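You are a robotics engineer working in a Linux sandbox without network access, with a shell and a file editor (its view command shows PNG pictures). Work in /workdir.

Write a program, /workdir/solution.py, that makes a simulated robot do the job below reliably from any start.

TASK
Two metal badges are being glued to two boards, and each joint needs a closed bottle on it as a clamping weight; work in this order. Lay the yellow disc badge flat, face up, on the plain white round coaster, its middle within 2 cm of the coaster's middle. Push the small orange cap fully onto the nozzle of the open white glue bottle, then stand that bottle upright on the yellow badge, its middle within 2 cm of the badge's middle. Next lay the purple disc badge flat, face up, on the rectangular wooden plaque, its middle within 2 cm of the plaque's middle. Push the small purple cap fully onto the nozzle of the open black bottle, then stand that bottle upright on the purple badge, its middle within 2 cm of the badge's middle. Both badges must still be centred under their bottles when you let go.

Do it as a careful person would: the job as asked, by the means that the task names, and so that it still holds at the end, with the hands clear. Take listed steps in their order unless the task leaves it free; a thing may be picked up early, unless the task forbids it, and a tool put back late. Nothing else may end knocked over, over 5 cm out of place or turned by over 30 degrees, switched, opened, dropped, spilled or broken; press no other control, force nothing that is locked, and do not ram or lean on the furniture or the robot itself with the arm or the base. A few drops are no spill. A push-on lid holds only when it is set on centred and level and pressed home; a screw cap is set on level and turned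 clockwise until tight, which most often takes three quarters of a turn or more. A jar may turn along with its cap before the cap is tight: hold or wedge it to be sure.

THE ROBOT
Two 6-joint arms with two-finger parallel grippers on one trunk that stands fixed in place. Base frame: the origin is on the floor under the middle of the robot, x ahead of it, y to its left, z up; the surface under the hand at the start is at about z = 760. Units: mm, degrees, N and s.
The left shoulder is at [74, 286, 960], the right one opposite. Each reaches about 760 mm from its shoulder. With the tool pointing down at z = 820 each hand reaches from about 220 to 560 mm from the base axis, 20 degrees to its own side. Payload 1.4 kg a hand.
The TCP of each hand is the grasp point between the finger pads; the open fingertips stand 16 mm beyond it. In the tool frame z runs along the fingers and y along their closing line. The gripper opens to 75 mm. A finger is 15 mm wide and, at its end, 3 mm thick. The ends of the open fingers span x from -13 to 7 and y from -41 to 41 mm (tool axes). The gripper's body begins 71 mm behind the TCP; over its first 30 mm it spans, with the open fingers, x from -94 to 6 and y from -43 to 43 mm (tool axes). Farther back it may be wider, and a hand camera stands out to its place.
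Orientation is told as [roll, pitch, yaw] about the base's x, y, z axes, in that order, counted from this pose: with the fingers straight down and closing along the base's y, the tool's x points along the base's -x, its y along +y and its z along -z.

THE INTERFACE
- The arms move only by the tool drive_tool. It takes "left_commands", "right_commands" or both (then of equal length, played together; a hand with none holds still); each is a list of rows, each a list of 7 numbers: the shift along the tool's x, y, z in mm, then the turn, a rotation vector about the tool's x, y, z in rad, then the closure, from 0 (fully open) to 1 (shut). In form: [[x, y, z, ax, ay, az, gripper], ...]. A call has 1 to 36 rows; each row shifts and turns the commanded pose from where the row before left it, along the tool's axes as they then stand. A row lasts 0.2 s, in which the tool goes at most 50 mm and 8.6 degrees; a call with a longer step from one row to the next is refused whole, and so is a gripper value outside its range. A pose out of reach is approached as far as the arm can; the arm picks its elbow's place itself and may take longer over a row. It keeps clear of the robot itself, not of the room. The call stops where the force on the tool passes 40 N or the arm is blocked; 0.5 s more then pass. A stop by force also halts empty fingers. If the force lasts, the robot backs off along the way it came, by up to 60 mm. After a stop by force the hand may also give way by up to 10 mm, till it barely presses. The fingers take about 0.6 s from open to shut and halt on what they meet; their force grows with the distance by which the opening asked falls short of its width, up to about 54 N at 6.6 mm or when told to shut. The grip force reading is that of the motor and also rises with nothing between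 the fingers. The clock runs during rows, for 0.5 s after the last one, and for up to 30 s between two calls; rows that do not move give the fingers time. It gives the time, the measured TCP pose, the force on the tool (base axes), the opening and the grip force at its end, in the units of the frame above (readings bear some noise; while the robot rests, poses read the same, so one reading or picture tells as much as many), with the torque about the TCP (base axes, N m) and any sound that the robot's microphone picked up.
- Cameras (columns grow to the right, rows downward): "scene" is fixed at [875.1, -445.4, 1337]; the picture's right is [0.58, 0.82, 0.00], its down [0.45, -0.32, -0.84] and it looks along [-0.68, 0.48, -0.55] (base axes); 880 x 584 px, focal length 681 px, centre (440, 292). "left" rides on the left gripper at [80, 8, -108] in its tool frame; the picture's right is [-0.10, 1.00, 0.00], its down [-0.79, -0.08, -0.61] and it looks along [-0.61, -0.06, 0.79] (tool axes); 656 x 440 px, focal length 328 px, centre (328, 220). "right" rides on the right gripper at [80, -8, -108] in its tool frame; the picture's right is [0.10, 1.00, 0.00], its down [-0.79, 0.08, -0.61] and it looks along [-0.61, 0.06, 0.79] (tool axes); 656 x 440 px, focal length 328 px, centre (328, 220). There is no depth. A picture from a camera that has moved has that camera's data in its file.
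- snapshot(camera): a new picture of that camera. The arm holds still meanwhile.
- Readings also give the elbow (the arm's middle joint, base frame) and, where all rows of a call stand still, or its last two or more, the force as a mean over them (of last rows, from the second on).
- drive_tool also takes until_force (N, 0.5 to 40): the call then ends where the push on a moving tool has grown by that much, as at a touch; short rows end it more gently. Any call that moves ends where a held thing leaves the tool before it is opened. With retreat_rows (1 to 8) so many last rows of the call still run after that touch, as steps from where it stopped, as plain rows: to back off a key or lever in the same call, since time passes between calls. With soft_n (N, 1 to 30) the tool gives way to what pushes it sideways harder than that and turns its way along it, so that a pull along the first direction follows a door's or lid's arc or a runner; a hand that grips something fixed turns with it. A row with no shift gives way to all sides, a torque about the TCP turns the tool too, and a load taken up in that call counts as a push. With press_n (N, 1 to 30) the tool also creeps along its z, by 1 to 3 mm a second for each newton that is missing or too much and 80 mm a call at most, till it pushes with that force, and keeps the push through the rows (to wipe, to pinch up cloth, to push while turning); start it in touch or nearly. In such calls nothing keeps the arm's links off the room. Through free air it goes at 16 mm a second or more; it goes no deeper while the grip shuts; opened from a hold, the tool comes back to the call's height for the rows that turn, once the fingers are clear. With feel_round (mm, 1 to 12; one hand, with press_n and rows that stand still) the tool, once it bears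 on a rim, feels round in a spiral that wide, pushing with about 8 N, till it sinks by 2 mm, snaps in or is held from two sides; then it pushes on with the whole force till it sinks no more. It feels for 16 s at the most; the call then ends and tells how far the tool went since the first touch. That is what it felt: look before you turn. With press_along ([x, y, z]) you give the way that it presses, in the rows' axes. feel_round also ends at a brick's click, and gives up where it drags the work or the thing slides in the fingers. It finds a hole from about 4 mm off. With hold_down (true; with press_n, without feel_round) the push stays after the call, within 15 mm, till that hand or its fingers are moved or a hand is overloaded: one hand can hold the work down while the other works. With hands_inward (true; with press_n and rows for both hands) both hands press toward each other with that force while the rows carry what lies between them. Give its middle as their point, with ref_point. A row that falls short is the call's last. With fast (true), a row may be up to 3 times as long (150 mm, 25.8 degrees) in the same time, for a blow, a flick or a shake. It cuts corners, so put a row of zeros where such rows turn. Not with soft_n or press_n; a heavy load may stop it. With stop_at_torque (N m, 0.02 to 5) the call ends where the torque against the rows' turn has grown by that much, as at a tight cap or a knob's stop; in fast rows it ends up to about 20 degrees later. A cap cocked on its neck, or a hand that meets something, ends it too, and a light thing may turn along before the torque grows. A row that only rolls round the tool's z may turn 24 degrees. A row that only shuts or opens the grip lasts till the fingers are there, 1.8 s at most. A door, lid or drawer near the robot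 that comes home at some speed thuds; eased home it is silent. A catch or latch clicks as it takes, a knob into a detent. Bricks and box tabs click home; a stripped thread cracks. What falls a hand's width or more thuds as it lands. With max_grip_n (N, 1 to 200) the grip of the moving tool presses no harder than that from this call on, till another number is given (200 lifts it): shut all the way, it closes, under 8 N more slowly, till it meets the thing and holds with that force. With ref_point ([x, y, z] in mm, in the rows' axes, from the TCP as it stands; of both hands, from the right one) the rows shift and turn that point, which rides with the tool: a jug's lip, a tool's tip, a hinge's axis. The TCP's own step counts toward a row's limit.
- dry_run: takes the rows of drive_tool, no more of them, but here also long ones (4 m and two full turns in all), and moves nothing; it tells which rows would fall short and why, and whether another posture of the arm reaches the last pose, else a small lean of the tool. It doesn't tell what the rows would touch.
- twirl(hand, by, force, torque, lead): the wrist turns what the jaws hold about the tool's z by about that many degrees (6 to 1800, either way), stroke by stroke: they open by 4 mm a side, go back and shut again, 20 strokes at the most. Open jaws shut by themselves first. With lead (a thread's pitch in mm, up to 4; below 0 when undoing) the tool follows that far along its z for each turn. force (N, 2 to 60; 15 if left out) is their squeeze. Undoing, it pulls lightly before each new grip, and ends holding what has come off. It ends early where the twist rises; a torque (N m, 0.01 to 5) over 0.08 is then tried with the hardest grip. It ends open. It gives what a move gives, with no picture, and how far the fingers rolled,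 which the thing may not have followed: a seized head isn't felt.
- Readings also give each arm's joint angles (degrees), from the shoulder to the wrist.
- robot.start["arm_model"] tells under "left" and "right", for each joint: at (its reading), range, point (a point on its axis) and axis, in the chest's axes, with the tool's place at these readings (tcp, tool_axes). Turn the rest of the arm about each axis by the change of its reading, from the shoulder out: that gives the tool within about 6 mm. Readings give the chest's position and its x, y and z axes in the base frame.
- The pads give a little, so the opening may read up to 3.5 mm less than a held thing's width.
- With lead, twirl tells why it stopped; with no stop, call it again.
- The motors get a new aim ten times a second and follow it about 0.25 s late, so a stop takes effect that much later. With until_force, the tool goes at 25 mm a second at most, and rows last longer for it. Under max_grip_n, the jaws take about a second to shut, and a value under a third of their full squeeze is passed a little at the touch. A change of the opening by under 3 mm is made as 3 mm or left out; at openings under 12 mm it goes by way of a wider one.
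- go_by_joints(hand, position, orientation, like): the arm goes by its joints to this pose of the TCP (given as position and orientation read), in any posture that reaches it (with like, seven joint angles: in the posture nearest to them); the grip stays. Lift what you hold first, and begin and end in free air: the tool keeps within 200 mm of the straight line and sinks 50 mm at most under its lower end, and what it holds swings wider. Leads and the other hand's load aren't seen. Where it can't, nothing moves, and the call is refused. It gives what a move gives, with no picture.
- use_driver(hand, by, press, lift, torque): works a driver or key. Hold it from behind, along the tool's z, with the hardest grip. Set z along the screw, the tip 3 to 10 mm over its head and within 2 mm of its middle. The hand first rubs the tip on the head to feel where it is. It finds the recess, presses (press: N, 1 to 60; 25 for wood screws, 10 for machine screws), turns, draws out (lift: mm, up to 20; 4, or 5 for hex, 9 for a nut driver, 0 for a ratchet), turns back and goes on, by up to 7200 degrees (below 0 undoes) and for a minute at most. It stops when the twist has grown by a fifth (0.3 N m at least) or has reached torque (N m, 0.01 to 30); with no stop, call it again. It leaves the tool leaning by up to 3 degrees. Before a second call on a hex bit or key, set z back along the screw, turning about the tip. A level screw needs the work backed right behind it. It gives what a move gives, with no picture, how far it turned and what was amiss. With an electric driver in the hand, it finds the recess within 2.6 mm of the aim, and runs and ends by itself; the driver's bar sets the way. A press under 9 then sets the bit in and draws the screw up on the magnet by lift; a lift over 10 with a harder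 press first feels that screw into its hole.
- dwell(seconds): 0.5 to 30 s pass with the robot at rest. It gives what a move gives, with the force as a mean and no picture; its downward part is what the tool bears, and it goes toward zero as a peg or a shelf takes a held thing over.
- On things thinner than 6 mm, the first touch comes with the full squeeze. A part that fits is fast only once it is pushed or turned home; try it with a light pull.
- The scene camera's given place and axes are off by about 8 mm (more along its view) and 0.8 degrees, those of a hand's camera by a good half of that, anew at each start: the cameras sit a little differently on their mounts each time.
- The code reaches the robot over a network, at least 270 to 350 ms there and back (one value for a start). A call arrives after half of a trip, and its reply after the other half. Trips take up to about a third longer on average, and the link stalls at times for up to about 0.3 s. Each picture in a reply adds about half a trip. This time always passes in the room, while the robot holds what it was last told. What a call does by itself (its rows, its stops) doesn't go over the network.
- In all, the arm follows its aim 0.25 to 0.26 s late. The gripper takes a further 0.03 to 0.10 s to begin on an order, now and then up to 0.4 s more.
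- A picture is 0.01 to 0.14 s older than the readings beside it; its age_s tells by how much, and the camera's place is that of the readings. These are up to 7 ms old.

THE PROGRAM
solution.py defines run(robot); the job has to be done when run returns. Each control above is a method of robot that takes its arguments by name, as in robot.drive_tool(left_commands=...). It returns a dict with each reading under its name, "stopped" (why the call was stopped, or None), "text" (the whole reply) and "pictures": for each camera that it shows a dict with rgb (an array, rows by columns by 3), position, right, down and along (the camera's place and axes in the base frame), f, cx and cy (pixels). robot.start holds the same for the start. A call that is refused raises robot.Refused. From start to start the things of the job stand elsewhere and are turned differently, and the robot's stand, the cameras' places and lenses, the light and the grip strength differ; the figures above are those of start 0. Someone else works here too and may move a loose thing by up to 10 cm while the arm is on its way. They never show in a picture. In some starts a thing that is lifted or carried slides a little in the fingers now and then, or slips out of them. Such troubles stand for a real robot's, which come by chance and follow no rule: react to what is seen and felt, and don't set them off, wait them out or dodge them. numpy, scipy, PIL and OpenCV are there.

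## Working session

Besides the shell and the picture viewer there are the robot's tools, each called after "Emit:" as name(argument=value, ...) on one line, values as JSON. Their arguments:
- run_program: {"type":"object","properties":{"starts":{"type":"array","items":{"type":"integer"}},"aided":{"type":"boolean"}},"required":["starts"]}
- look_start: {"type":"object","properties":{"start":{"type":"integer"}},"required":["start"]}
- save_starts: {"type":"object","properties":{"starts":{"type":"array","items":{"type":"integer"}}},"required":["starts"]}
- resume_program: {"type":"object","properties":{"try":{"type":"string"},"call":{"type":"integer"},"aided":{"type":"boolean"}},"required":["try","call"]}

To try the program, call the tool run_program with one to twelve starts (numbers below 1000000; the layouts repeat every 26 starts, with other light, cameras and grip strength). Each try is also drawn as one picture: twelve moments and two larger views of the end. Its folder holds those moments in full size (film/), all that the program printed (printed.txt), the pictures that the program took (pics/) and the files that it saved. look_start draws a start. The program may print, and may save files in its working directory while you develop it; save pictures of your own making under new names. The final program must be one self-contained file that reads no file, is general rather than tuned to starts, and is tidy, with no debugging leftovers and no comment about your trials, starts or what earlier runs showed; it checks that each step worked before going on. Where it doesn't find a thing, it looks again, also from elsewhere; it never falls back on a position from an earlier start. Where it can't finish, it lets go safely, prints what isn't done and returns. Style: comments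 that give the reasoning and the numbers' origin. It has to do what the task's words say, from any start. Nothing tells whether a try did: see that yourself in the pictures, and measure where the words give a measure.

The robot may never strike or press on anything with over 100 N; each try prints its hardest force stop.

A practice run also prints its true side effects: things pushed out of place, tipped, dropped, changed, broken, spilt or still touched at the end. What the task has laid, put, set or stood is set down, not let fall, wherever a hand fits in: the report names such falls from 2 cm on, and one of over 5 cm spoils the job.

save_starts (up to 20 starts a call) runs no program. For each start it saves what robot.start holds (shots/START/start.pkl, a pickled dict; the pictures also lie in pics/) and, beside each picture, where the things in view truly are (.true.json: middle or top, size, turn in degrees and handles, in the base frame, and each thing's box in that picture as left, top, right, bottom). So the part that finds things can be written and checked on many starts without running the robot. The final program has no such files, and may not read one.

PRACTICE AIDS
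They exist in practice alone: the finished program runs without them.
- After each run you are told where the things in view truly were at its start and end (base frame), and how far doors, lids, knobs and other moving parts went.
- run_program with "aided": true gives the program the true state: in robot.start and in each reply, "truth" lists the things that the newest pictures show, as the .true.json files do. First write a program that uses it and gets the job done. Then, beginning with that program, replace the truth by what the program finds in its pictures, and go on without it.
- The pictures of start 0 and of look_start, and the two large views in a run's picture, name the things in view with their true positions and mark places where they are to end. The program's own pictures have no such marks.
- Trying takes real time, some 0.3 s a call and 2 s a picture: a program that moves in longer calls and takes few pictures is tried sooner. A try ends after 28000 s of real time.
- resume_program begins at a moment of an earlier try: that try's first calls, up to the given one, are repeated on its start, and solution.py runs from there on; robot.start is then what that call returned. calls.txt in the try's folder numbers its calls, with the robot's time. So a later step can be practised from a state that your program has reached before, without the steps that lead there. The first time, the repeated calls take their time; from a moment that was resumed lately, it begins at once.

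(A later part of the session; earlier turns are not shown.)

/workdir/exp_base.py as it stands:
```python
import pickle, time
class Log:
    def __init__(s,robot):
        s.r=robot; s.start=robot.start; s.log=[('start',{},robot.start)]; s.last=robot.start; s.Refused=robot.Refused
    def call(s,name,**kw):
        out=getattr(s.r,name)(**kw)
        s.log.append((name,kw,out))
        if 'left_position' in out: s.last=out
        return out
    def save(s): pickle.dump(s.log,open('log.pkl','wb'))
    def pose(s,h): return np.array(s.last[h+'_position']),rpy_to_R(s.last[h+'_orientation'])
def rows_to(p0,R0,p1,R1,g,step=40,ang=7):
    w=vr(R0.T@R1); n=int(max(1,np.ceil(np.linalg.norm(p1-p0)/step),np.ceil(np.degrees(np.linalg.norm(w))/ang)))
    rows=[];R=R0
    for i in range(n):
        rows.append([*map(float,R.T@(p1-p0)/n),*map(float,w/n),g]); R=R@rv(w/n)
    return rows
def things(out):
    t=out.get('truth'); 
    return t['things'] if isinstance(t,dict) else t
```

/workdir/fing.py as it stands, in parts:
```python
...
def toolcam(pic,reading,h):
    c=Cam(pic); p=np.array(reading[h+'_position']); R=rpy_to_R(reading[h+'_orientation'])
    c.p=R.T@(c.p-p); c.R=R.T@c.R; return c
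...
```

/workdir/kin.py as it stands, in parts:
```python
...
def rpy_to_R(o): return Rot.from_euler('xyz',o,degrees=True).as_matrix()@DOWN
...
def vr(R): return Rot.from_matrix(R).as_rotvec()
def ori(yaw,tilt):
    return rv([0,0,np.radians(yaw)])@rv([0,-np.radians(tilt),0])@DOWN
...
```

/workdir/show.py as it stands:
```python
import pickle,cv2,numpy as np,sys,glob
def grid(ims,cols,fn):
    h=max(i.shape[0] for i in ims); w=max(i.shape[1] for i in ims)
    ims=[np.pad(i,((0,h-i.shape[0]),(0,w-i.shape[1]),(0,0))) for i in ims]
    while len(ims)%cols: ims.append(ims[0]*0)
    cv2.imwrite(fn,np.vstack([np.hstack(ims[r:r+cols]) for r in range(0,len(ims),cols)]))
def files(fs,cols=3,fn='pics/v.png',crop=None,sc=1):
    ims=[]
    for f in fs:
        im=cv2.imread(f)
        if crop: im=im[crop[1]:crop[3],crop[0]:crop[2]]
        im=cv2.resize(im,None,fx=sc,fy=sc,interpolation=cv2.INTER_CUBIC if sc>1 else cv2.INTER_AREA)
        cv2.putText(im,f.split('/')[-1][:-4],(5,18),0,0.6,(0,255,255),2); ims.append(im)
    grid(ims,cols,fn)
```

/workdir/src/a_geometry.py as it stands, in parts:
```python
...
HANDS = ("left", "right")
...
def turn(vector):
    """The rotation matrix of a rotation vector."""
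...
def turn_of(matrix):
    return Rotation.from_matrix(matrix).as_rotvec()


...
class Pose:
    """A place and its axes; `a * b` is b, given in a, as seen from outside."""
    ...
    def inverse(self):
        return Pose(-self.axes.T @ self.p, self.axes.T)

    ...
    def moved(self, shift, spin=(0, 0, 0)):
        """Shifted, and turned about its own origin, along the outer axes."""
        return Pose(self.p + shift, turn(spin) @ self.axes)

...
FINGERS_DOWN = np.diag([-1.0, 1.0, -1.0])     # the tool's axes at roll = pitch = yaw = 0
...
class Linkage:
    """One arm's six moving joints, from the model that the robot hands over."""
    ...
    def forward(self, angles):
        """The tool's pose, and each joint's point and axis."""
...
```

View /workdir/start0/pics/000_scene.png

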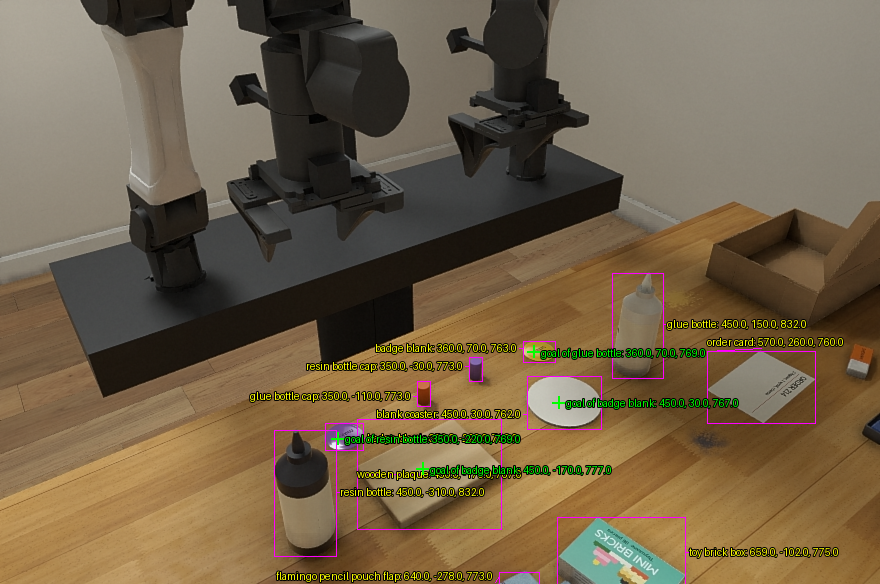

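```bash
cd /workdir; cat e2.py; ls runs/005_start4 runs/005_start4/pics | head -70; python3 -c "
import pickle,numpy as np
s=pickle.load(open('shots/4/start.pkl','rb'))
print(s['arm_model']); print(s.keys()); print({k:(v if k!='rgb' else v.shape) for k,v in s['pictures']['left'].items()})
L=pickle.load(open('runs/005_start4/log.pkl','rb'))
print(L[1][2]['text']); print(L[2][2]['text'])
"
```

```text
def run(robot):
    np.set_printoptions(precision=1,suppress=True,linewidth=170)
    L=Log(robot)
    cmd={h:L.pose(h) for h in ('left','right')}
    def go(h,p,R,g=0,snap=True,**kw):
        p=np.array(p,float)
        out=L.call('drive_tool',**{h+'_commands':rows_to(*cmd[h],p,R,g)},**kw)
        cmd[h]=(p,R); pp,RR=L.pose(h)
        print(len(L.log)-1,h,'t',out['t'],'cmd',p,'err',pp-p,np.degrees(vr(RR@R.T)),'F',out[h+'_wrist_force'],'w',out[h+'_gripper_width'],out['stopped'],list(out['pictures']))
        if snap: L.call('snapshot',camera=h)
        return out
    try:
        go('left',[330,150,1000],ori(-25,20))
        go('left',[300,150,1000],ori(-25,0))
        go('left',[340,170,900],ori(-25,10))
        go('left',[340,170,860],ori(-25,30))
        go('left',[360,170,810],ori(-25,30))
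        go('left',[360,170,810],ori(-25,0))
        go('left',[330,100,860],ori(-35,30))
        go('left',[345,73,810],ori(-35,30))
        go('left',[345,73,810],ori(-35,30),1)
        go('left',[345,73,810],ori(-35,30),0.8)
        go('left',[345,0,820],ori(-45,30),0.5)
        go('left',[350,200,960],ori(-10,30))
        go('left',[400,255,950],ori(-7,30))
        go('left',[380,258,890],ori(-7,30))
        go('left',[420,253,950],ori(-7,30))
        go('left',[450,250,935],ori(-7,30))
        go('right',[330,-150,1000],ori(25,20))
        go('right',[380,-220,950],ori(13,30))
        go('right',[380,-225,890],ori(13,30))
        go('right',[420,-220,950],ori(13,30))
        go('right',[450,-210,935],ori(13,30))
        go('right',[380,-50,980],ori(60,30))
        go('right',[400,30,960],ori(75,40))
        go('right',[430,80,900],ori(80,45))
        go('left',[350,230,950],ori(-7,30),0,False)
        go('left',[350,230,850],ori(0,30),0,False)
        go('right',[350,110,850],ori(90,45))
        go('left',[350,230,850],ori(0,30),1,False)
        L.call('snapshot',camera='right')
        o=L.call('snapshot',camera='scene')
    finally:
        L.save()
runs/005_start4:
cal.pkl
cal1.pkl
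cal2.pkl
calls.txt
film
film.png
log.pkl
pics
printed.txt
solution.py

runs/005_start4/pics:
000_left.json
000_left.png
000_right.json
000_right.png
000_scene.json
000_scene.png
002_left.json
002_left.png
004_left.json
004_left.png
007_left.json
007_left.png
009_left.json
009_left.png
011_left.json
011_left.png
014_left.json
014_left.png
016_left.json
016_left.png
018_left.json
018_left.png
021_left.json
021_left.png
023_left.json
023_left.png
025_left.json
025_left.png
028_left.json
028_left.png
030_left.json
030_left.png
032_left.json
032_left.png
035_left.json
035_left.png
037_left.json
037_left.png
039_right.json
039_right.png
042_right.json
042_right.png
044_right.json
044_right.png
046_right.json
046_right.png
049_right.json
049_right.png
051_right.json
051_right.png
053_right.json
053_right.png
056_right.json
056_right.png
061_right.json
061_right.png
063_right.json
{'left': {'at': [27.86, 10.56, 0.0, 84.95, 84.33, 89.53, 27.74], 'range': [[-148.0, 173.0], [-88.0, 118.0], [0.0, 0.0], [2.0, 175.0], [-88.0, 88.0], [2.0, 178.0], [-118.0, 118.0]], 'point': [[60.0, 300.0, -40.9], [77.7, 290.6, 0.0], [77.7, 290.6, 0.0], [120.5, 268.0, 259.5], [341.2, 151.3, 295.7], [376.3, 132.8, 221.8], [341.3, 151.0, 186.4]], 'axis': [[0.0, 0.0, -1.0], [0.4673, 0.8841, 0.0], [0.0, 0.0, 0.0], [0.4673, 0.8841, 0.0], [0.4673, 0.8841, 0.0], [0.8841, -0.4673, 0.0026], [0.0015, 0.0085, 1.0]], 'slides': [False, False, False, False, False, False, False], 'tcp': [297.1, 150.0, 55.5], 'tool_axes': [[-1.0, 0.0022, 0.0015], [0.0022, 1.0, -0.0085], [-0.0015, -0.0085, -1.0]]}, 'right': {'at': [42.21, 13.59, 0.0, 81.18, 84.93, 90.29, 42.14], 'range': [[-148.0, 173.0], [-88.0, 118.0], [0.0, 0.0], [2.0, 175.0], [-88.0, 88.0], [2.0, 178.0], [-118.0, 118.0]], 'point': [[60.0, -300.0, -40.9], [74.8, -286.5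, 0.0], [74.8, -286.5, 0.0], [120.7, -244.9, 256.6], [305.3, -77.5, 296.0], [334.9, -50.7, 222.2], [305.9, -77.3, 186.7]], 'axis': [[0.0, 0.0, 1.0], [-0.6718, 0.7407, 0.0], [0.0, 0.0, 0.0], [-0.6718, 0.7407, 0.0], [-0.6718, 0.7407, 0.0], [-0.7407, -0.6718, -0.0052], [0.0072, -0.0003, -1.0]], 'slides': [False, False, False, False, False, False, False], 'tcp': [262.8, -77.4, 55.4], 'tool_axes': [[-1.0, -0.0012, -0.0072], [-0.0012, 1.0, -0.0003], [0.0072, -0.0003, -1.0]]}}
dict_keys(['stopped', 'text', 't', 'left_position', 'left_orientation', 'left_wrist_force', 'left_moment', 'left_gripper_width', 'left_gripper_force', 'left_joint angles', 'left_elbow', 'right_position', 'right_orientation', 'right_wrist_force', 'right_moment', 'right_gripper_width', 'right_gripper_force', 'right_joint angles', 'right_elbow', 'chest position', 'chest axes', 'pictures', 'arm_model'])
{'position': array([ 217.1,  159.5, 1123.4]), 'right': array([ 0.1  ,  0.995, -0.008]), 'down': array([ 0.7876, -0.0743,  0.6117]), 'along': array([ 0.6081, -0.0675, -0.791 ]), 'f': 328.4, 'cx': 328.0, 'cy': 220.0, 'age_s': 0.034, 'rgb': (440, 656, 3)}
t: 1.8
left_position: [331.1, 149.3, 999.0]
left_orientation: [0.1, -19.7, -24.6]
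left_wrist_force: [3.9, -1.7, 3.1]
left_moment: [0.03, 0.08, 0.05]
left_gripper_width: 75.0
left_gripper_force: 0.1
left_joint angles: [29.3, -0.2, 0.0, 100.3, 60.3, 91.7, 4.5]
left_elbow: [76.9, 290.9, 1223.9]
right_position: [263.1, -77.4, 1015.5]
right_orientation: [0.0, -0.4, 0.1]
right_wrist_force: [0.7, 0.3, -0.1]
right_moment: [-0.01, -0.03, 0.02]
right_gripper_width: 75.0
right_gripper_force: 0.1
right_joint angles: [42.2, 13.6, 0.0, 81.2, 84.9, 90.3, 42.1]
right_elbow: [120.9, -245.1, 1217.1]
left joints allow a turn about the tool's z of: [130.0, -120.0]
chest position: [-0.1, 0.2, 959.9]
chest axes: [[1.0, 0.0, 0.0], [0.0, 1.0, 0.0], [0.0, 0.0, 1.0]]
taken
```

```bash
cd /workdir; cat > t_fric.py <<'E'
import pickle,sys
exec(open('src/a_geometry.py').read())
np.set_printoptions(precision=2,suppress=True,linewidth=190)
def rd(o,h): return Pose(o[h+'_position'],Rotation.from_euler('xyz',o[h+'_orientation'],degrees=True).as_matrix()@FINGERS_DOWN)
def solve(lk,goal,a):
    for _ in range(8):
        tool,points,axes=lk.forward(a)
        miss=np.r_[goal.p-tool.p,200*turn_of(goal.axes@tool.axes.T)]
        slope=np.vstack([np.cross(axes,tool.p-points).T,200*axes.T])
        a=a+np.linalg.solve(slope,miss)
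    return a
for f in sys.argv[1:]:
  L=pickle.load(open(f,'rb')); s=L[0][2]
  for h in HANDS:
    lk=Linkage(s,h); cmd=rd(s,h); qc=lk.rest.copy(); qm=qc.copy()
    for k,(n,kw,o) in enumerate(L):
        if n!='drive_tool' or h+'_commands' not in kw: continue
        for r in kw[h+'_commands']:
            prev=cmd; cmd=cmd*Pose(r[:3],turn(r[3:6]))
        q0=np.radians(o[h+'_joint angles'])[lk.used]
        qm1=solve(lk,rd(o,h),q0); qc=solve(lk,cmd,q0); qp=solve(lk,prev,q0)
        print(k,h,'lastrow',np.degrees(qc-qp),'moved',np.degrees(qm1-qm),'err',np.degrees(qm1-qc))
        qm=qm1
E
python3 t_fric.py runs/004_start4/log.pkl runs/005_start4/log.pkl
```

```text
1 left lastrow [0. 0. 0. 0. 0. 0.] moved [ 0.01  0.02 -0.07  0.05 -0.02  0.05] err [-0.02 -0.01  0.01 -0.   -0.   -0.02]
2 left lastrow [-0.06 -2.41  3.65 -5.24 -0.33 -5.12] moved [  1.42 -10.55  15.05 -23.69   2.12 -23.44] err [-0.    0.77 -0.7   0.54  0.16  0.3 ]
3 left lastrow [0. 0. 0. 0. 0. 0.] moved [ 0.   -0.    0.02 -0.02  0.03  0.1 ] err [ 0.    0.77 -0.68  0.52  0.19  0.4 ]
4 left lastrow [0. 0. 0. 0. 0. 0.] moved [ 0.   -0.02  0.02 -0.   -0.03 -0.09] err [ 0.01  0.75 -0.66  0.52  0.16  0.31]
6 left lastrow [ -0.2    0.24   8.76 -12.33   0.1   -0.28] moved [ -0.38  -3.81  28.48 -35.28   0.23  -0.77] err [ 0.19  0.24 -1.    0.76 -0.    0.34]
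7 left lastrow [-2.35  5.31  4.17 -9.49 -1.17 -2.03] moved [ -4.64   8.76  10.04 -19.35  -1.92  -4.01] err [ 0.25 -0.07 -0.42 -0.02  0.42  0.39]
8 left lastrow [-0.    5.67  2.74 -8.41 -0.   -0.  ] moved [-0.15  5.6   2.63 -7.83 -0.07 -0.13] err [ 0.11 -0.13 -0.53  0.56  0.35  0.27]
9 left lastrow [-0.   -0.41 -0.16  0.57 -0.   -0.  ] moved [ 0.06 -0.02  0.02 -0.01  0.03  0.05] err [ 0.16  0.26 -0.35 -0.01  0.38  0.31]
10 left lastrow [-0.   -0.41 -0.16  0.56 -0.   -0.  ] moved [-0.05 -0.02  0.07  0.35 -0.02 -0.05] err [ 0.11  0.64 -0.12 -0.23  0.36  0.27]
11 left lastrow [-0.   -0.4  -0.16  0.56 -0.   -0.  ] moved [ 0.02 -0.24 -0.12  0.56  0.01  0.02] err [ 0.13  0.8  -0.08 -0.23  0.37  0.29]
12 left lastrow [ 0.   -0.4  -0.17  0.56  0.    0.  ] moved [-0.   -0.4  -0.02  0.43 -0.   -0.  ] err [ 0.13  0.79  0.07 -0.36  0.37  0.28]
13 left lastrow [-0.38 -0.15  0.19 -0.03 -0.19 -0.33] moved [-0.47 -0.26  0.04  0.12 -0.33 -0.41] err [ 0.05  0.68 -0.08 -0.21  0.23  0.21]
14 left lastrow [-0.39 -0.15  0.18 -0.03 -0.19 -0.34] moved [-0.23 -0.01 -0.02  0.03 -0.12 -0.2 ] err [ 0.2   0.82 -0.28 -0.15  0.31  0.34]
15 left lastrow [-0.39 -0.15  0.18 -0.03 -0.19 -0.34] moved [-0.39 -0.04  0.06 -0.12 -0.1  -0.34] err [ 0.2   0.93 -0.4  -0.24  0.41  0.34]
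16 left lastrow [-0.39 -0.15  0.18 -0.02 -0.2  -0.34] moved [-0.28 -0.36  0.17 -0.01 -0.14 -0.24] err [ 0.31  0.72 -0.41 -0.23  0.46  0.44]
17 left lastrow [ 5.    2.65 -5.63  3.03  0.83  1.44] moved [ 16.41   4.91 -13.3    7.92   2.48   5.28] err [-0.27 -0.32  0.68 -0.8  -0.56 -0.33]
18 left lastrow [0. 0. 0. 0. 0. 0.] moved [ 0.21 -0.02 -0.12  0.17  0.46  0.27] err [-0.06 -0.34  0.56 -0.63 -0.1  -0.06]
19 left lastrow [0. 0. 0. 0. 0. 0.] moved [-0.05  0.16 -0.41  0.45 -0.04 -0.03] err [-0.11 -0.18  0.15 -0.18 -0.14 -0.1 ]
20 left lastrow [-4.4  -2.92 -3.53  6.5   0.3   0.52] moved [-18.49 -23.49  -6.52  31.01   2.75   5.19] err [ 0.27  0.49  0.73 -0.78 -0.44 -0.24]
21 left lastrow [-3.91  4.49 -3.75 -0.77 -1.46 -2.52] moved [-13.34  11.63  -9.64  -2.45  -4.48  -8.67] err [ 0.36 -0.28  0.32  0.36  0.28  0.14]
22 left lastrow [ 0.2   6.52 -7.24  0.72  0.1   0.17] moved [ 0.04  6.07 -6.4  -0.17  0.02  0.04] err [ 0.21 -0.73  1.15 -0.53  0.2   0.01]
23 right lastrow [-3.18 -2.74  3.99 -5.31 -1.32 -8.1 ] moved [-12.83 -13.96  19.42 -24.78   1.55 -37.83] err [ 0.14  0.38 -0.04 -0.01  0.39  0.32]
24 right lastrow [-5.05  1.19  3.65 -8.18 -0.67 -0.85] moved [-16.26  -0.13  12.63 -23.48  -1.53  -3.95] err [-0.14 -0.28 -0.74  0.42  0.19  0.14]
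25 right lastrow [-0.13  5.46 -6.27  0.8  -0.06 -0.11] moved [ -0.09  10.74 -11.12   0.58  -0.1   -0.16] err [ 0.06 -0.5   0.16 -0.05  0.23  0.22]
26 right lastrow [ 3.12  1.54 -2.93  2.02 -1.69 -3.23] moved [ 22.16   1.91  -9.12   9.52 -11.79 -21.32] err [-0.13 -0.59  0.64 -0.45  0.47  0.57]
27 right lastrow [ 1.04  3.6  -2.18 -3.45 -3.52 -2.58] moved [  3.4    9.5   -4.48 -11.08 -10.44  -7.68] err [-0.32 -0.72  0.93 -0.23  0.23  0.38]
1 left lastrow [-0.06 -2.41  3.65 -5.24 -0.33 -5.12] moved [  1.51 -10.75  15.31 -24.04   2.18 -23.23] err [ 0.08  0.56 -0.37  0.14  0.24  0.46]
3 left lastrow [ 0.56  4.29 -4.28  6.62 -0.64  0.6 ] moved [  1.54  11.83 -13.23  20.86  -1.39   1.42] err [-0.18 -0.52  0.5  -0.15  0.32 -0.18]
5 left lastrow [ -2.06   0.58   6.98 -10.9   -0.24  -2.05] moved [ -5.68  -0.8   23.06 -32.09  -0.13  -5.39] err [ 0.29  0.02 -0.12  0.1   0.2   0.58]
7 left lastrow [ -0.    -3.33   8.88 -12.22  -0.01  -0.  ] moved [ -0.21 -12.    27.04 -34.74  -0.28  -0.51] err [ 0.09  0.4  -0.18  0.08 -0.05  0.08]
9 left lastrow [-0.83  6.23  0.31 -6.53 -0.41 -0.72] moved [ -1.78  10.98   1.36 -13.14  -0.65  -1.45] err [ 0.02 -0.59 -0.18  0.27  0.15  0.11]
11 left lastrow [ 0.07  5.   -7.15  8.14  0.15  0.06] moved [  0.28  21.03 -33.36  42.33   0.43  -0.05] err [-0.13 -0.61  0.55 -0.43 -0.31 -0.13]
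13 left lastrow [ 2.94 -4.67  4.61 -5.92  0.94  0.62] moved [ 13.33 -25.98  25.99 -29.01   1.12   3.09] err [ 0.05  0.58 -0.16  0.07 -0.09  0.05]
15 left lastrow [ 1.08  6.56 -1.29 -5.25  0.54  0.94] moved [  2.26  11.69  -0.9  -10.75   0.96   1.88] err [ 0.04 -0.61  0.68  0.42 -0.26 -0.03]
17 left lastrow [0. 0. 0. 0. 0. 0.] moved [ 0.13  0.48 -0.78  0.11  0.23  0.02] err [ 0.17 -0.14 -0.09  0.53 -0.03 -0.02]
19 left lastrow [0. 0. 0. 0. 0. 0.] moved [ 0.02 -0.05  0.09 -0.13  0.01  0.01] err [ 0.19 -0.19 -0.    0.39 -0.02 -0.  ]
21 left lastrow [ 3.53  3.84 -7.24  3.37 -0.74 -1.28] moved [  6.18   5.4  -10.9    4.76  -0.83  -1.34] err [-1.24 -2.04  2.79 -1.24  0.35  0.73]
23 left lastrow [-4.87 -2.94 -2.12  5.06  0.07  0.12] moved [-26.08 -33.66   4.51  30.45   4.1    6.84] err [-1.27 -1.54  2.9  -0.95  0.   -0.19]
25 left lastrow [-6.06  4.46 -2.98 -1.58 -2.28 -3.95] moved [-13.28   8.06  -5.62  -2.77  -4.76  -8.61] err [-1.59 -1.58  2.18 -0.1   0.2  -0.16]
27 left lastrow [-0.03  0.26  7.04 -7.29 -0.02 -0.03] moved [ -0.29   0.06  13.69 -14.25  -0.14  -0.08] err [-1.81 -1.13  1.2  -0.07  0.09 -0.19]
29 left lastrow [-0.03  2.8  -9.88  7.08 -0.01 -0.02] moved [ -0.03   3.62 -17.12  13.3   -0.01  -0.03] err [-1.78 -2.25  3.15 -1.1   0.11 -0.16]
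31 left lastrow [-0.16  7.08 -4.43 -2.65 -0.08 -0.14] moved [-0.02  6.97 -4.4  -1.96 -0.02 -0.02] err [-1.65 -2.37  3.18 -0.41  0.17 -0.04]
49 left lastrow [ 3.01 -7.11  4.9   2.35  1.5   2.61] moved [  6.64 -20.21  15.7    3.76   2.82   5.64] err [-2.41 -1.33  1.44 -0.69 -0.7  -0.82]
50 left lastrow [ 0.4   4.53  4.57 -8.8   1.33  2.4 ] moved [  1.43   9.03  16.56 -24.76   4.03   7.26] err [-2.19 -1.81  1.74 -0.41 -0.71 -0.75]
53 left lastrow [0. 0. 0. 0. 0. 0.] moved [0.19 0.29 0.02 0.   0.44 0.21] err [-2.   -1.52  1.76 -0.41 -0.27 -0.54]
33 right lastrow [-3.18 -2.74  3.99 -5.31 -1.32 -8.1 ] moved [-12.54 -13.73  19.12 -24.61   1.67 -37.75] err [ 0.42  0.61 -0.33  0.16  0.51  0.41]
35 right lastrow [-4.97 -0.31  5.11 -8.15 -0.59 -0.8 ] moved [-15.6   -3.91  17.42 -23.39  -1.14  -3.47] err [-0.11  0.43 -0.31  0.49  0.23 -0.09]
37 right lastrow [-0.49  2.35  5.02 -7.37 -0.25 -0.42] moved [ -0.63   3.03  10.82 -14.86  -0.3   -0.55] err [ 0.23 -0.33 -0.18  0.11  0.42  0.2 ]
39 right lastrow [-0.35  2.78 -9.92  7.14 -0.18 -0.3 ] moved [ -1.04   4.51 -18.27  13.96  -0.58  -0.99] err [-0.05 -0.49  0.66 -0.37  0.22 -0.13]
41 right lastrow [ 0.53  7.35 -4.91 -2.43  0.27  0.46] moved [ 0.27  7.06 -4.35 -1.91  0.09  0.15] err [-0.31 -0.78  1.23  0.15  0.05 -0.45]
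43 right lastrow [ 3.12  1.51 -3.39  2.51 -1.69 -3.23] moved [ 22.43   1.92 -13.02  12.44 -11.71 -21.  ] err [-0.23 -0.26  0.56 -0.68  0.38  0.22]
45 right lastrow [ 1.04  3.6  -2.18 -3.45 -3.52 -2.58] moved [  3.4    9.13  -4.41 -10.67 -10.38  -7.61] err [-0.42 -0.75  0.92 -0.04  0.2   0.09]
47 right lastrow [ 0.24  4.72 -2.06 -3.72 -1.67 -0.59] moved [  0.9   13.56  -4.75 -11.76  -4.75  -1.54] err [-0.3  -0.38  0.09  0.66  0.42  0.33]
51 right lastrow [ 2.94  0.13  3.97 -3.94 -0.23 -0.36] moved [  8.52   0.    13.46 -12.61  -1.03  -1.59] err [-0.2   0.95 -0.77  0.38  0.34  0.17]
```

```bash
cd /workdir; cat > t_stiff.py <<'E'
import pickle,sys
exec(open('t_fric.py').read().split('for f in')[0])
for f,lim in (('runs/004_start4/log.pkl',99),('runs/005_start4/log.pkl',20)):
  L=pickle.load(open(f,'rb')); s=L[0][2]
  E=[];T=[]
  for h in HANDS:
    lk=Linkage(s,h); cmd=rd(s,h)
    for k,(n,kw,o) in enumerate(L):
        if n!='drive_tool' or h+'_commands' not in kw or (h=='left' and k>lim): continue
        for r in kw[h+'_commands']: cmd=cmd*Pose(r[:3],turn(r[3:6]))
        q0=np.radians(o[h+'_joint angles'])[lk.used]
        qm=solve(lk,rd(o,h),q0); qc=solve(lk,cmd,q0)
        tool,points,axes=lk.forward(qm)
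        tau=np.cross(axes,tool.p-points)@np.array(o[h+'_wrist_force'])/1000+axes@np.array(o[h+'_moment'])
        E.append(np.degrees(qm-qc)); T.append(tau)
  E=np.array(E);T=np.array(T)
  for j in range(6):
    a,b=np.polyfit(E[:,j],T[:,j],1); print(j,'k Nm/deg %.2f off %.2f res %.3f'%(a,b,np.std(T[:,j]-a*E[:,j]-b)),'Nm/rad %.0f'%(a*57.3),'range',E[:,j].min().round(2),E[:,j].max().round(2))
E
python3 t_stiff.py
```

```text
0 k Nm/deg 1.19 off -0.00 res 0.188 Nm/rad 68 range -0.32 0.36
1 k Nm/deg -0.29 off 0.18 res 0.535 Nm/rad -17 range -0.73 0.93
2 k Nm/deg 2.17 off 0.12 res 0.632 Nm/rad 124 range -1.0 1.15
3 k Nm/deg -1.34 off -0.10 res 0.642 Nm/rad -77 range -0.8 0.76
4 k Nm/deg -0.05 off -0.02 res 0.136 Nm/rad -3 range -0.56 0.47
5 k Nm/deg 0.20 off 0.00 res 0.046 Nm/rad 11 range -0.33 0.57
0 k Nm/deg 0.32 off 0.05 res 0.359 Nm/rad 18 range -0.42 0.42
1 k Nm/deg -0.47 off -0.06 res 0.467 Nm/rad -27 range -0.78 0.95
2 k Nm/deg 2.65 off -0.27 res 0.929 Nm/rad 152 range -0.77 1.23
3 k Nm/deg -0.55 off 0.19 res 1.072 Nm/rad -32 range -0.68 0.66
4 k Nm/deg -0.24 off 0.01 res 0.180 Nm/rad -14 range -0.31 0.51
5 k Nm/deg 0.16 off 0.04 res 0.095 Nm/rad 9 range -0.45 0.58
```

```bash
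cd /workdir; df -h . | tail -1; cat cal0.py | head -60; cat > t_dq.py <<'E'
from cal0 import *
import os
from fing import toolcam
ns={}; exec(open('src/a_geometry.py').read(),ns); Pose=ns['Pose']; Linkage=ns['Linkage']; turn_of=ns['turn_of']
cams=pickle.load(open('cams.pkl','rb')); s_,D=pickle.load(open('fing.pkl','rb'))
k=0; Q=[];E=[]
for i in sorted(map(int,os.listdir('shots'))):
    s=pickle.load(open(f'shots/{i}/start.pkl','rb'))
    for h in ('left','right'):
        m=toolcam(s['pictures'][h],s,h).moved(D[k]); k+=1
        if (i,h) not in cams: continue
        c,d,res,n=cams[i,h]
        if res>0.4 or n<250: continue
        true=Pose(c.p,c.R)*Pose(m.p,m.R).inverse()
        read=Pose(s[h+'_position'],rpy_to_R(s[h+'_orientation']))
        e=np.r_[true.p-read.p,turn_of(true.axes@read.axes.T)]
        lk=Linkage(s,h); tool,points,axes=lk.forward(lk.rest)
        J=np.vstack([np.cross(axes,tool.p-points).T,axes.T])
        Q.append(np.degrees(np.linalg.solve(J,e))); E.append(np.r_[e[:3],np.degrees(e[3:])])
Q=np.array(Q);E=np.array(E); print(len(Q)); print('E',np.median(E,0),E.std(0)); print('Q',np.median(Q,0),Q.std(0),1.48*np.median(np.abs(Q-np.median(Q,0)),0)); print(np.corrcoef(Q.T))
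E
python3 t_dq.py
```

```text
/dev/vda        252G  1.9G   80G   3% /
from vis0 import *
from show import *
np.set_printoptions(precision=2,suppress=True,linewidth=190)
def gmask(img):
    g=cv2.GaussianBlur(img,(0,0),1).astype(float); v=g.max(2); s=g.max(2)-g.min(2)
    m=((v<75)&(s<28)).astype(np.uint8); m=cv2.morphologyEx(m,cv2.MORPH_OPEN,np.ones((3,3)))
    n,l=cv2.connectedComponents(m); k=np.bincount(l[420:435,250:400].ravel())[1:].argmax()+1
    return cv2.dilate((l==k).astype(np.uint8),np.ones((13,13)))>0
def collect(cam,objs,mask):
    O=[outline(cam,P) for P in objs]; X=[];N=[];I=[]
    for i,(x,n,h) in enumerate(O):
        if not len(x): continue
        u=cam.proj(x); ok=(u[:,0]>4)&(u[:,0]<cam.img.shape[1]-5)&(u[:,1]>4)&(u[:,1]<cam.img.shape[0]-5)
        ui=np.clip(u,0,np.array(cam.img.shape[1::-1])-1).astype(int); ok&=~mask[ui[:,1],ui[:,0]]
        for j,(x2,_,h2) in enumerate(O):
            if j!=i and len(x2) and np.linalg.norm(x2.mean(0)[:2]-cam.p[:2])<np.linalg.norm(x.mean(0)[:2]-cam.p[:2]):
                for hh in h2: ok&=~inside(hh,u,3)
        X.append(x[ok]);N.append(n[ok]);I.append(np.full(ok.sum(),i))
    return np.vstack(X),np.vstack(N),np.concatenate(I)
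def locate(cam0,objs,hand=True):
    F=feat(cv2.GaussianBlur(cam0.img,(0,0),0.6)); mask=gmask(cam0.img) if hand else np.zeros(F.shape[:2],bool)
    X,N,I=collect(cam0,objs,mask); u=cam0.proj(X)
    Fb=cv2.GaussianBlur(F,(0,0),2); best=(-1,)
    for dx in range(-36,37,3):
        for dy in range(-36,37,3):
            w=cam0.R@np.array([dy,-dx,0])/cam0.f
            c=cam0.moved(np.r_[0,0,0,w]); uu=c.proj(X).astype(np.float32)
            a=cv2.remap(Fb,(uu+3*N)[None,:,0].astype(np.float32),(uu+3*N)[None,:,1].astype(np.float32),1,borderMode=1)-cv2.remap(Fb,(uu-3*N)[None,:,0].astype(np.float32),(uu-3*N)[None,:,1].astype(np.float32),1,borderMode=1)
            s=np.minimum(np.linalg.norm(a,axis=2),0.6).mean()
            if s>best[0]: best=(s,w)
    d=np.r_[0,0,0,best[1]]
    for reach in (10,8,6,4,3,2,2,2):
        cam=cam0.moved(d); X,N,I=collect(cam,objs,mask); u=cam.proj(X); t,g=edges(F,u,N,reach); tgt=u+N*t[:,None]
        w=np.clip(g/0.4,0,1)
        f=lambda d: np.r_[w*((cam0.moved(d).proj(X)-tgt)*N).sum(1),d[:3]/30]
        r=least_squares(f,d,loss='cauchy',f_scale=reach/5,x_scale=[1,1,1,.003,.003,.003]); d=r.x
    res=((cam0.moved(d).proj(X)-tgt)*N).sum(1)
    return d,cam0.moved(d),dict(X=X,N=N,I=I,tgt=tgt,w=w,res=res)
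if __name__=='__main__':
    L=pickle.load(open(sys.argv[1]+'/log.pkl','rb'))
    objs=[p for p in map(truth_parts,L[0][2]['truth']) if p]
    out=[];ims=[];last=L[0][2]
    for i,(name,kw,o) in enumerate(L):
        if 'left_position' in o: last=o
        for h,pic in o.get('pictures',{}).items():
            c0=Cam(pic); d,c,e=locate(c0,objs,h!='scene')
            print(i,h,'dp',d[:3],'dw',np.degrees(d[3:]),'n',len(e['X']),'objs',len(set(e['I'])),'mad %.2f'%np.median(np.abs(e['res'])),'' if h=='scene' else np.array(last[h+'_joint angles'])[J])
            out.append((i,h,pic,last,d,e)); ims.append(draw(c,objs,1)[:440,:656])
    pickle.dump(out,open(sys.argv[1]+'/cal.pkl','wb'))
    grid(ims[1:26:3],3,'pics/v.png')
73
E [ 0.85 -0.91 -1.95 -0.77 -0.09  0.01] [2.25 4.66 0.93 1.6  1.94 2.05]
Q [-0.09  0.2   0.06  0.05  0.46  0.33] [0.93 1.95 2.01 2.3  1.28 1.95] [0.78 2.   2.08 2.36 1.42 2.22]
[[ 1.   -0.51  0.45 -0.58  0.5   0.19]
 [-0.51  1.   -0.99  0.99  0.32 -0.51]
 [ 0.45 -0.99  1.   -0.98 -0.38  0.5 ]
 [-0.58  0.99 -0.98  1.    0.28 -0.47]
 [ 0.5   0.32 -0.38  0.28  1.   -0.18]
 [ 0.19 -0.51  0.5  -0.47 -0.18  1.  ]]
```

```bash
cd /workdir; python3 - <<'E'
import pickle
L=pickle.load(open('runs/005_start4/log.pkl','rb'))
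for n,kw,o in L:
    t=o['text']
    for line in t.split('\n'):
        if ':' not in line or not line.split(':')[0].replace('_',' ').startswith(('t','left','right','chest')): print(n,line[:300])
E
cat > e3.py <<'E'
def run(robot):
    np.set_printoptions(precision=2,suppress=True,linewidth=170)
    L=Log(robot)
    cmd={h:L.pose(h) for h in ('left','right')}
    def go(h,p,R,g=0,step=40,**kw):
        p=np.array(p,float)
        out=L.call('drive_tool',**{h+'_commands':rows_to(*cmd[h],p,R,g,step)},**kw)
        cmd[h]=(p,R); pp,RR=L.pose(h)
        print(len(L.log)-1,h,'t',out['t'],'cmd',p,'err',pp-p,np.degrees(vr(RR@R.T)),'F',out[h+'_wrist_force'],'w',out[h+'_gripper_width'],out[h+'_gripper_force'],out['stopped'])
        return out
    try:
        go('right',[260,-390,1030],ori(-25,0))
        for base,R in (([330,330,950],ori(6,30)),([520,150,990],ori(-18,30))):
            base=np.array(base,float); go('left',base,R)
            for d in ([0,0,1],[1,0,0],[0,1,0]):
                for k in (-12,-8,-4,0,4,8,12,8,4,0,-4,-8,-12):
                    go('left',base+k*np.array(d),R,0,6)
            go('left',base+[0,0,12],R); go('left',base,R,0,6)
            go('left',base,R); go('left',base,R,0.4); go('left',base,R,0.8);go('left',base,R,0)
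        R=ori(6,30); 
        go('left',[330,380,950],R,0.8); go('left',[330,380,800],R,0.8)
        for z in range(790,745,-3):
            o=go('left',[330,380,z],R,0.8,6)
            if o['stopped']: break
        for z in (760,770,780,800): go('left',[330,380,z],R,0.8,6)
        o=go('left',[330,380,770],R,0.8,6,until_force=8); print(o['text'])
        o=L.call('drive_tool',left_commands=[[0,0,0,0,0,0,0.8]]*8,press_n=25,press_along=[float(x) for x in R.T@[0,0,-1]]); print(o['text'])
        o=L.call('drive_tool',left_commands=[[0,0,0,0,0,0,0.8]]*3); print(o['text'])
        o=L.call('drive_tool',left_commands=[[*map(float,R.T@[0,0,10]),0,0,0,0.8]]*3); print(o['text'])
    finally:
        L.save()
E
cat kin.py exp_base.py e3.py > solution.py
```

```text
snapshot taken
snapshot taken
snapshot taken
snapshot taken
snapshot taken
snapshot taken
snapshot taken
snapshot taken
snapshot taken
snapshot taken
snapshot taken
snapshot taken
snapshot taken
snapshot taken
snapshot taken
snapshot taken
snapshot taken
snapshot taken
snapshot taken
snapshot taken
snapshot taken
snapshot taken
snapshot taken
snapshot taken
snapshot taken
snapshot taken
snapshot taken
```

Emit:
run_program(starts=[0])

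```text
start 0: the program ran to its end; ended at 136 s after 116 calls; force stops 1, the hardest at 44 N; side effects: none; picture: runs/006_start0/film.png
truly, at the start (base frame, mm): badge blank middle [360.0, 70.0, 763.0], turned -90.0 degrees; blank coaster middle [450.0, 30.0, 762.0], turned -90.0 degrees; glue bottle middle [450.0, 150.0, 832.0], turned -90.0 degrees; badge blank middle [350.0, -220.0, 763.0], turned -90.0 degrees; wooden plaque middle [450.0, -170.0, 767.0], turned -90.0 degrees; resin bottle middle [450.0, -310.0, 832.0], turned -90.0 degrees; resin bottle cap middle [350.0, -30.0, 773.0], turned -90.0 degrees; glue bottle cap middle [350.0, -110.0, 773.0], turned -90.0 degrees; flamingo pencil pouch flap middle [640.0, -278.0, 773.0], turned to -0.0 degrees (shut 0.0, open 40.0); toy brick box middle [659.0, -102.0, 775.0], turned -170.0 degrees; square highlighter middle [681.0, -150.0, 767.0], turned 87.0 degrees; flamingo pencil pouch zip slider middle [696.0, -181.0, 785.0], slid to 0.0 (shut 0.0, open 209.0); square highlighter middle [690.0, -162.0, 767.0], turned 88.0 degrees; order card middle [570.0, 260.0, 760.0], turned -86.0 degrees
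truly, at the end (base frame, mm): badge blank middle [360.0, 70.0, 763.0], turned -90.0 degrees; blank coaster middle [450.0, 30.0, 762.0], turned -90.0 degrees; glue bottle middle [450.0, 150.0, 832.0], turned -90.0 degrees; badge blank middle [350.0, -220.0, 763.0], turned -90.0 degrees; wooden plaque middle [450.0, -170.0, 767.0], turned -90.0 degrees; resin bottle middle [450.0, -310.0, 832.0], turned -90.0 degrees; mailer box middle [450.0, 530.0, 790.0], turned -90.0 degrees; order card middle [570.0, 260.0, 760.0], turned -86.0 degrees; eraser middle [620.0, 400.0, 766.0], turned -70.0 degrees; mailer lid middle [558.0, 530.0, 913.0], turned to 105.0 degrees (shut 0.0, open 115.0); glue bottle cap middle [350.0, -110.0, 773.0], turned -90.0 degrees; resin bottle cap middle [350.0, -30.0, 773.0], turned -90.0 degrees; ink pad middle [760.0, 330.0, 768.0], turned -90.0 degrees; stapler arm middle [751.0, 490.0, 801.0], turned to -0.0 degrees (shut 0.0, open 9.0)
truly, parts that move: flamingo pencil pouch flap turns from 0 (shut) to 40 (open) degrees: -0 at the start, -0 to -0 on the way, -0 at the end; flamingo pencil pouch zip slider slides from 0 (shut) to 209 (open) mm: 0 at the start, 0 to 0 on the way, 0 at the end; mailer lid turns from 0 (shut) to 115 (open) degrees: 105 at the start, 105 to 105 on the way, 105 at the end; stapler arm turns from 0 (shut) to 9 (open) degrees: -0 at the start, -0 to -0 on the way, -0 at the end
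.1]
left_wrist_force: [-10.8, -2.1, 28.7]
left_mean force: [-7.32, -1.59, 20.08]
left_moment: [-0.17, 0.18, -0.1]
left_gripper_width: 15.0
left_gripper_force: 0.1
left_joint angles: [-18.6, 10.6, 0.0, 151.0, -11.5, 83.8, -10.8]
left_elbow: [125.1, 322.1, 1218.8]
right_position: [260.6, -390.1, 1029.2]
right_orientation: [-0.2, -0.2, -24.8]
right_wrist_force: [1.1, 0.4, 0.5]
right_mean force: [0.37, 0.11, 0.07]
right_moment: [-0.01, -0.04, 0.01]
right_gripper_width: 75.0
right_gripper_force: 0.1
right_joint angles: [-24.2, -1.1, 0.0, 94.4, 86.5, 90.2, 0.7]
right_elbow: [73.9, -305.9, 1224.2]
left joints allow a turn about the tool's z of: [110.0, -140.0]
chest position: [-0.4, -0.4, 960.0]
chest axes: [[1.0, 0.0, 0.0006], [0.0, 1.0, 0.0004], [-0.0006, -0.0004, 1.0]]
stops so far: 1, the hardest at 44 N
t: 134.5
left_position: [333.4, 381.8, 776.2]
left_orientation: [0.1, -30.5, 6.1]
left_wrist_force: [-12.0, -2.4, 28.4]
left_mean force: [-10.88, -2.52, 27.83]
left_moment: [-0.17, 0.19, -0.06]
left_gripper_width: 15.0
left_gripper_force: 0.0
left_joint angles: [-18.6, 10.6, 0.0, 151.0, -11.5, 83.8, -10.8]
left_elbow: [125.1, 322.1, 1218.8]
right_position: [260.6, -390.1, 1029.2]
right_orientation: [-0.2, -0.2, -24.8]
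right_wrist_force: [0.4, 0.0, 0.6]
right_mean force: [0.17, 0.04, 0.1]
right_moment: [-0.01, -0.01, 0.0]
right_gripper_width: 75.0
right_gripper_force: 0.1
right_joint angles: [-24.2, -1.1, 0.0, 94.4, 86.5, 90.2, 0.7]
right_elbow: [73.9, -305.9, 1224.2]
left joints allow a turn about the tool's z of: [110.0, -140.0]
chest position: [-0.4, -0.4, 960.0]
chest axes: [[1.0, 0.0, 0.0006], [0.0, 1.0, 0.0004], [-0.0006, -0.0004, 1.0]]
stops so far: 1, the hardest at 44 N
t: 136.0
left_position: [326.3, 379.0, 788.4]
left_orientation: [-0.2, -29.2, 6.2]
left_wrist_force: [-0.3, 0.3, -2.5]
left_moment: [0.03, -0.05, 0.0]
left_gripper_width: 15.0
left_gripper_force: 0.0
left_joint angles: [-18.5, 6.5, 0.0, 150.6, -5.7, 83.8, -10.8]
left_elbow: [107.1, 316.1, 1222.1]
right_position: [260.6, -390.1, 1029.2]
right_orientation: [-0.2, -0.2, -24.8]
right_wrist_force: [0.4, 0.4, -0.6]
right_moment: [0.02, 0.01, -0.02]
right_gripper_width: 75.0
right_gripper_force: 0.0
right_joint angles: [-24.2, -1.1, 0.0, 94.4, 86.5, 90.2, 0.7]
right_elbow: [73.9, -305.9, 1224.2]
left joints allow a turn about the tool's z of: [110.0, -140.0]
chest position: [0.1, -0.0, 960.0]
chest axes: [[1.0, 0.0, 0.0], [0.0, 1.0, 0.0], [0.0, 0.0, 1.0]]
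stops so far: 1, the hardest at 44 N
```

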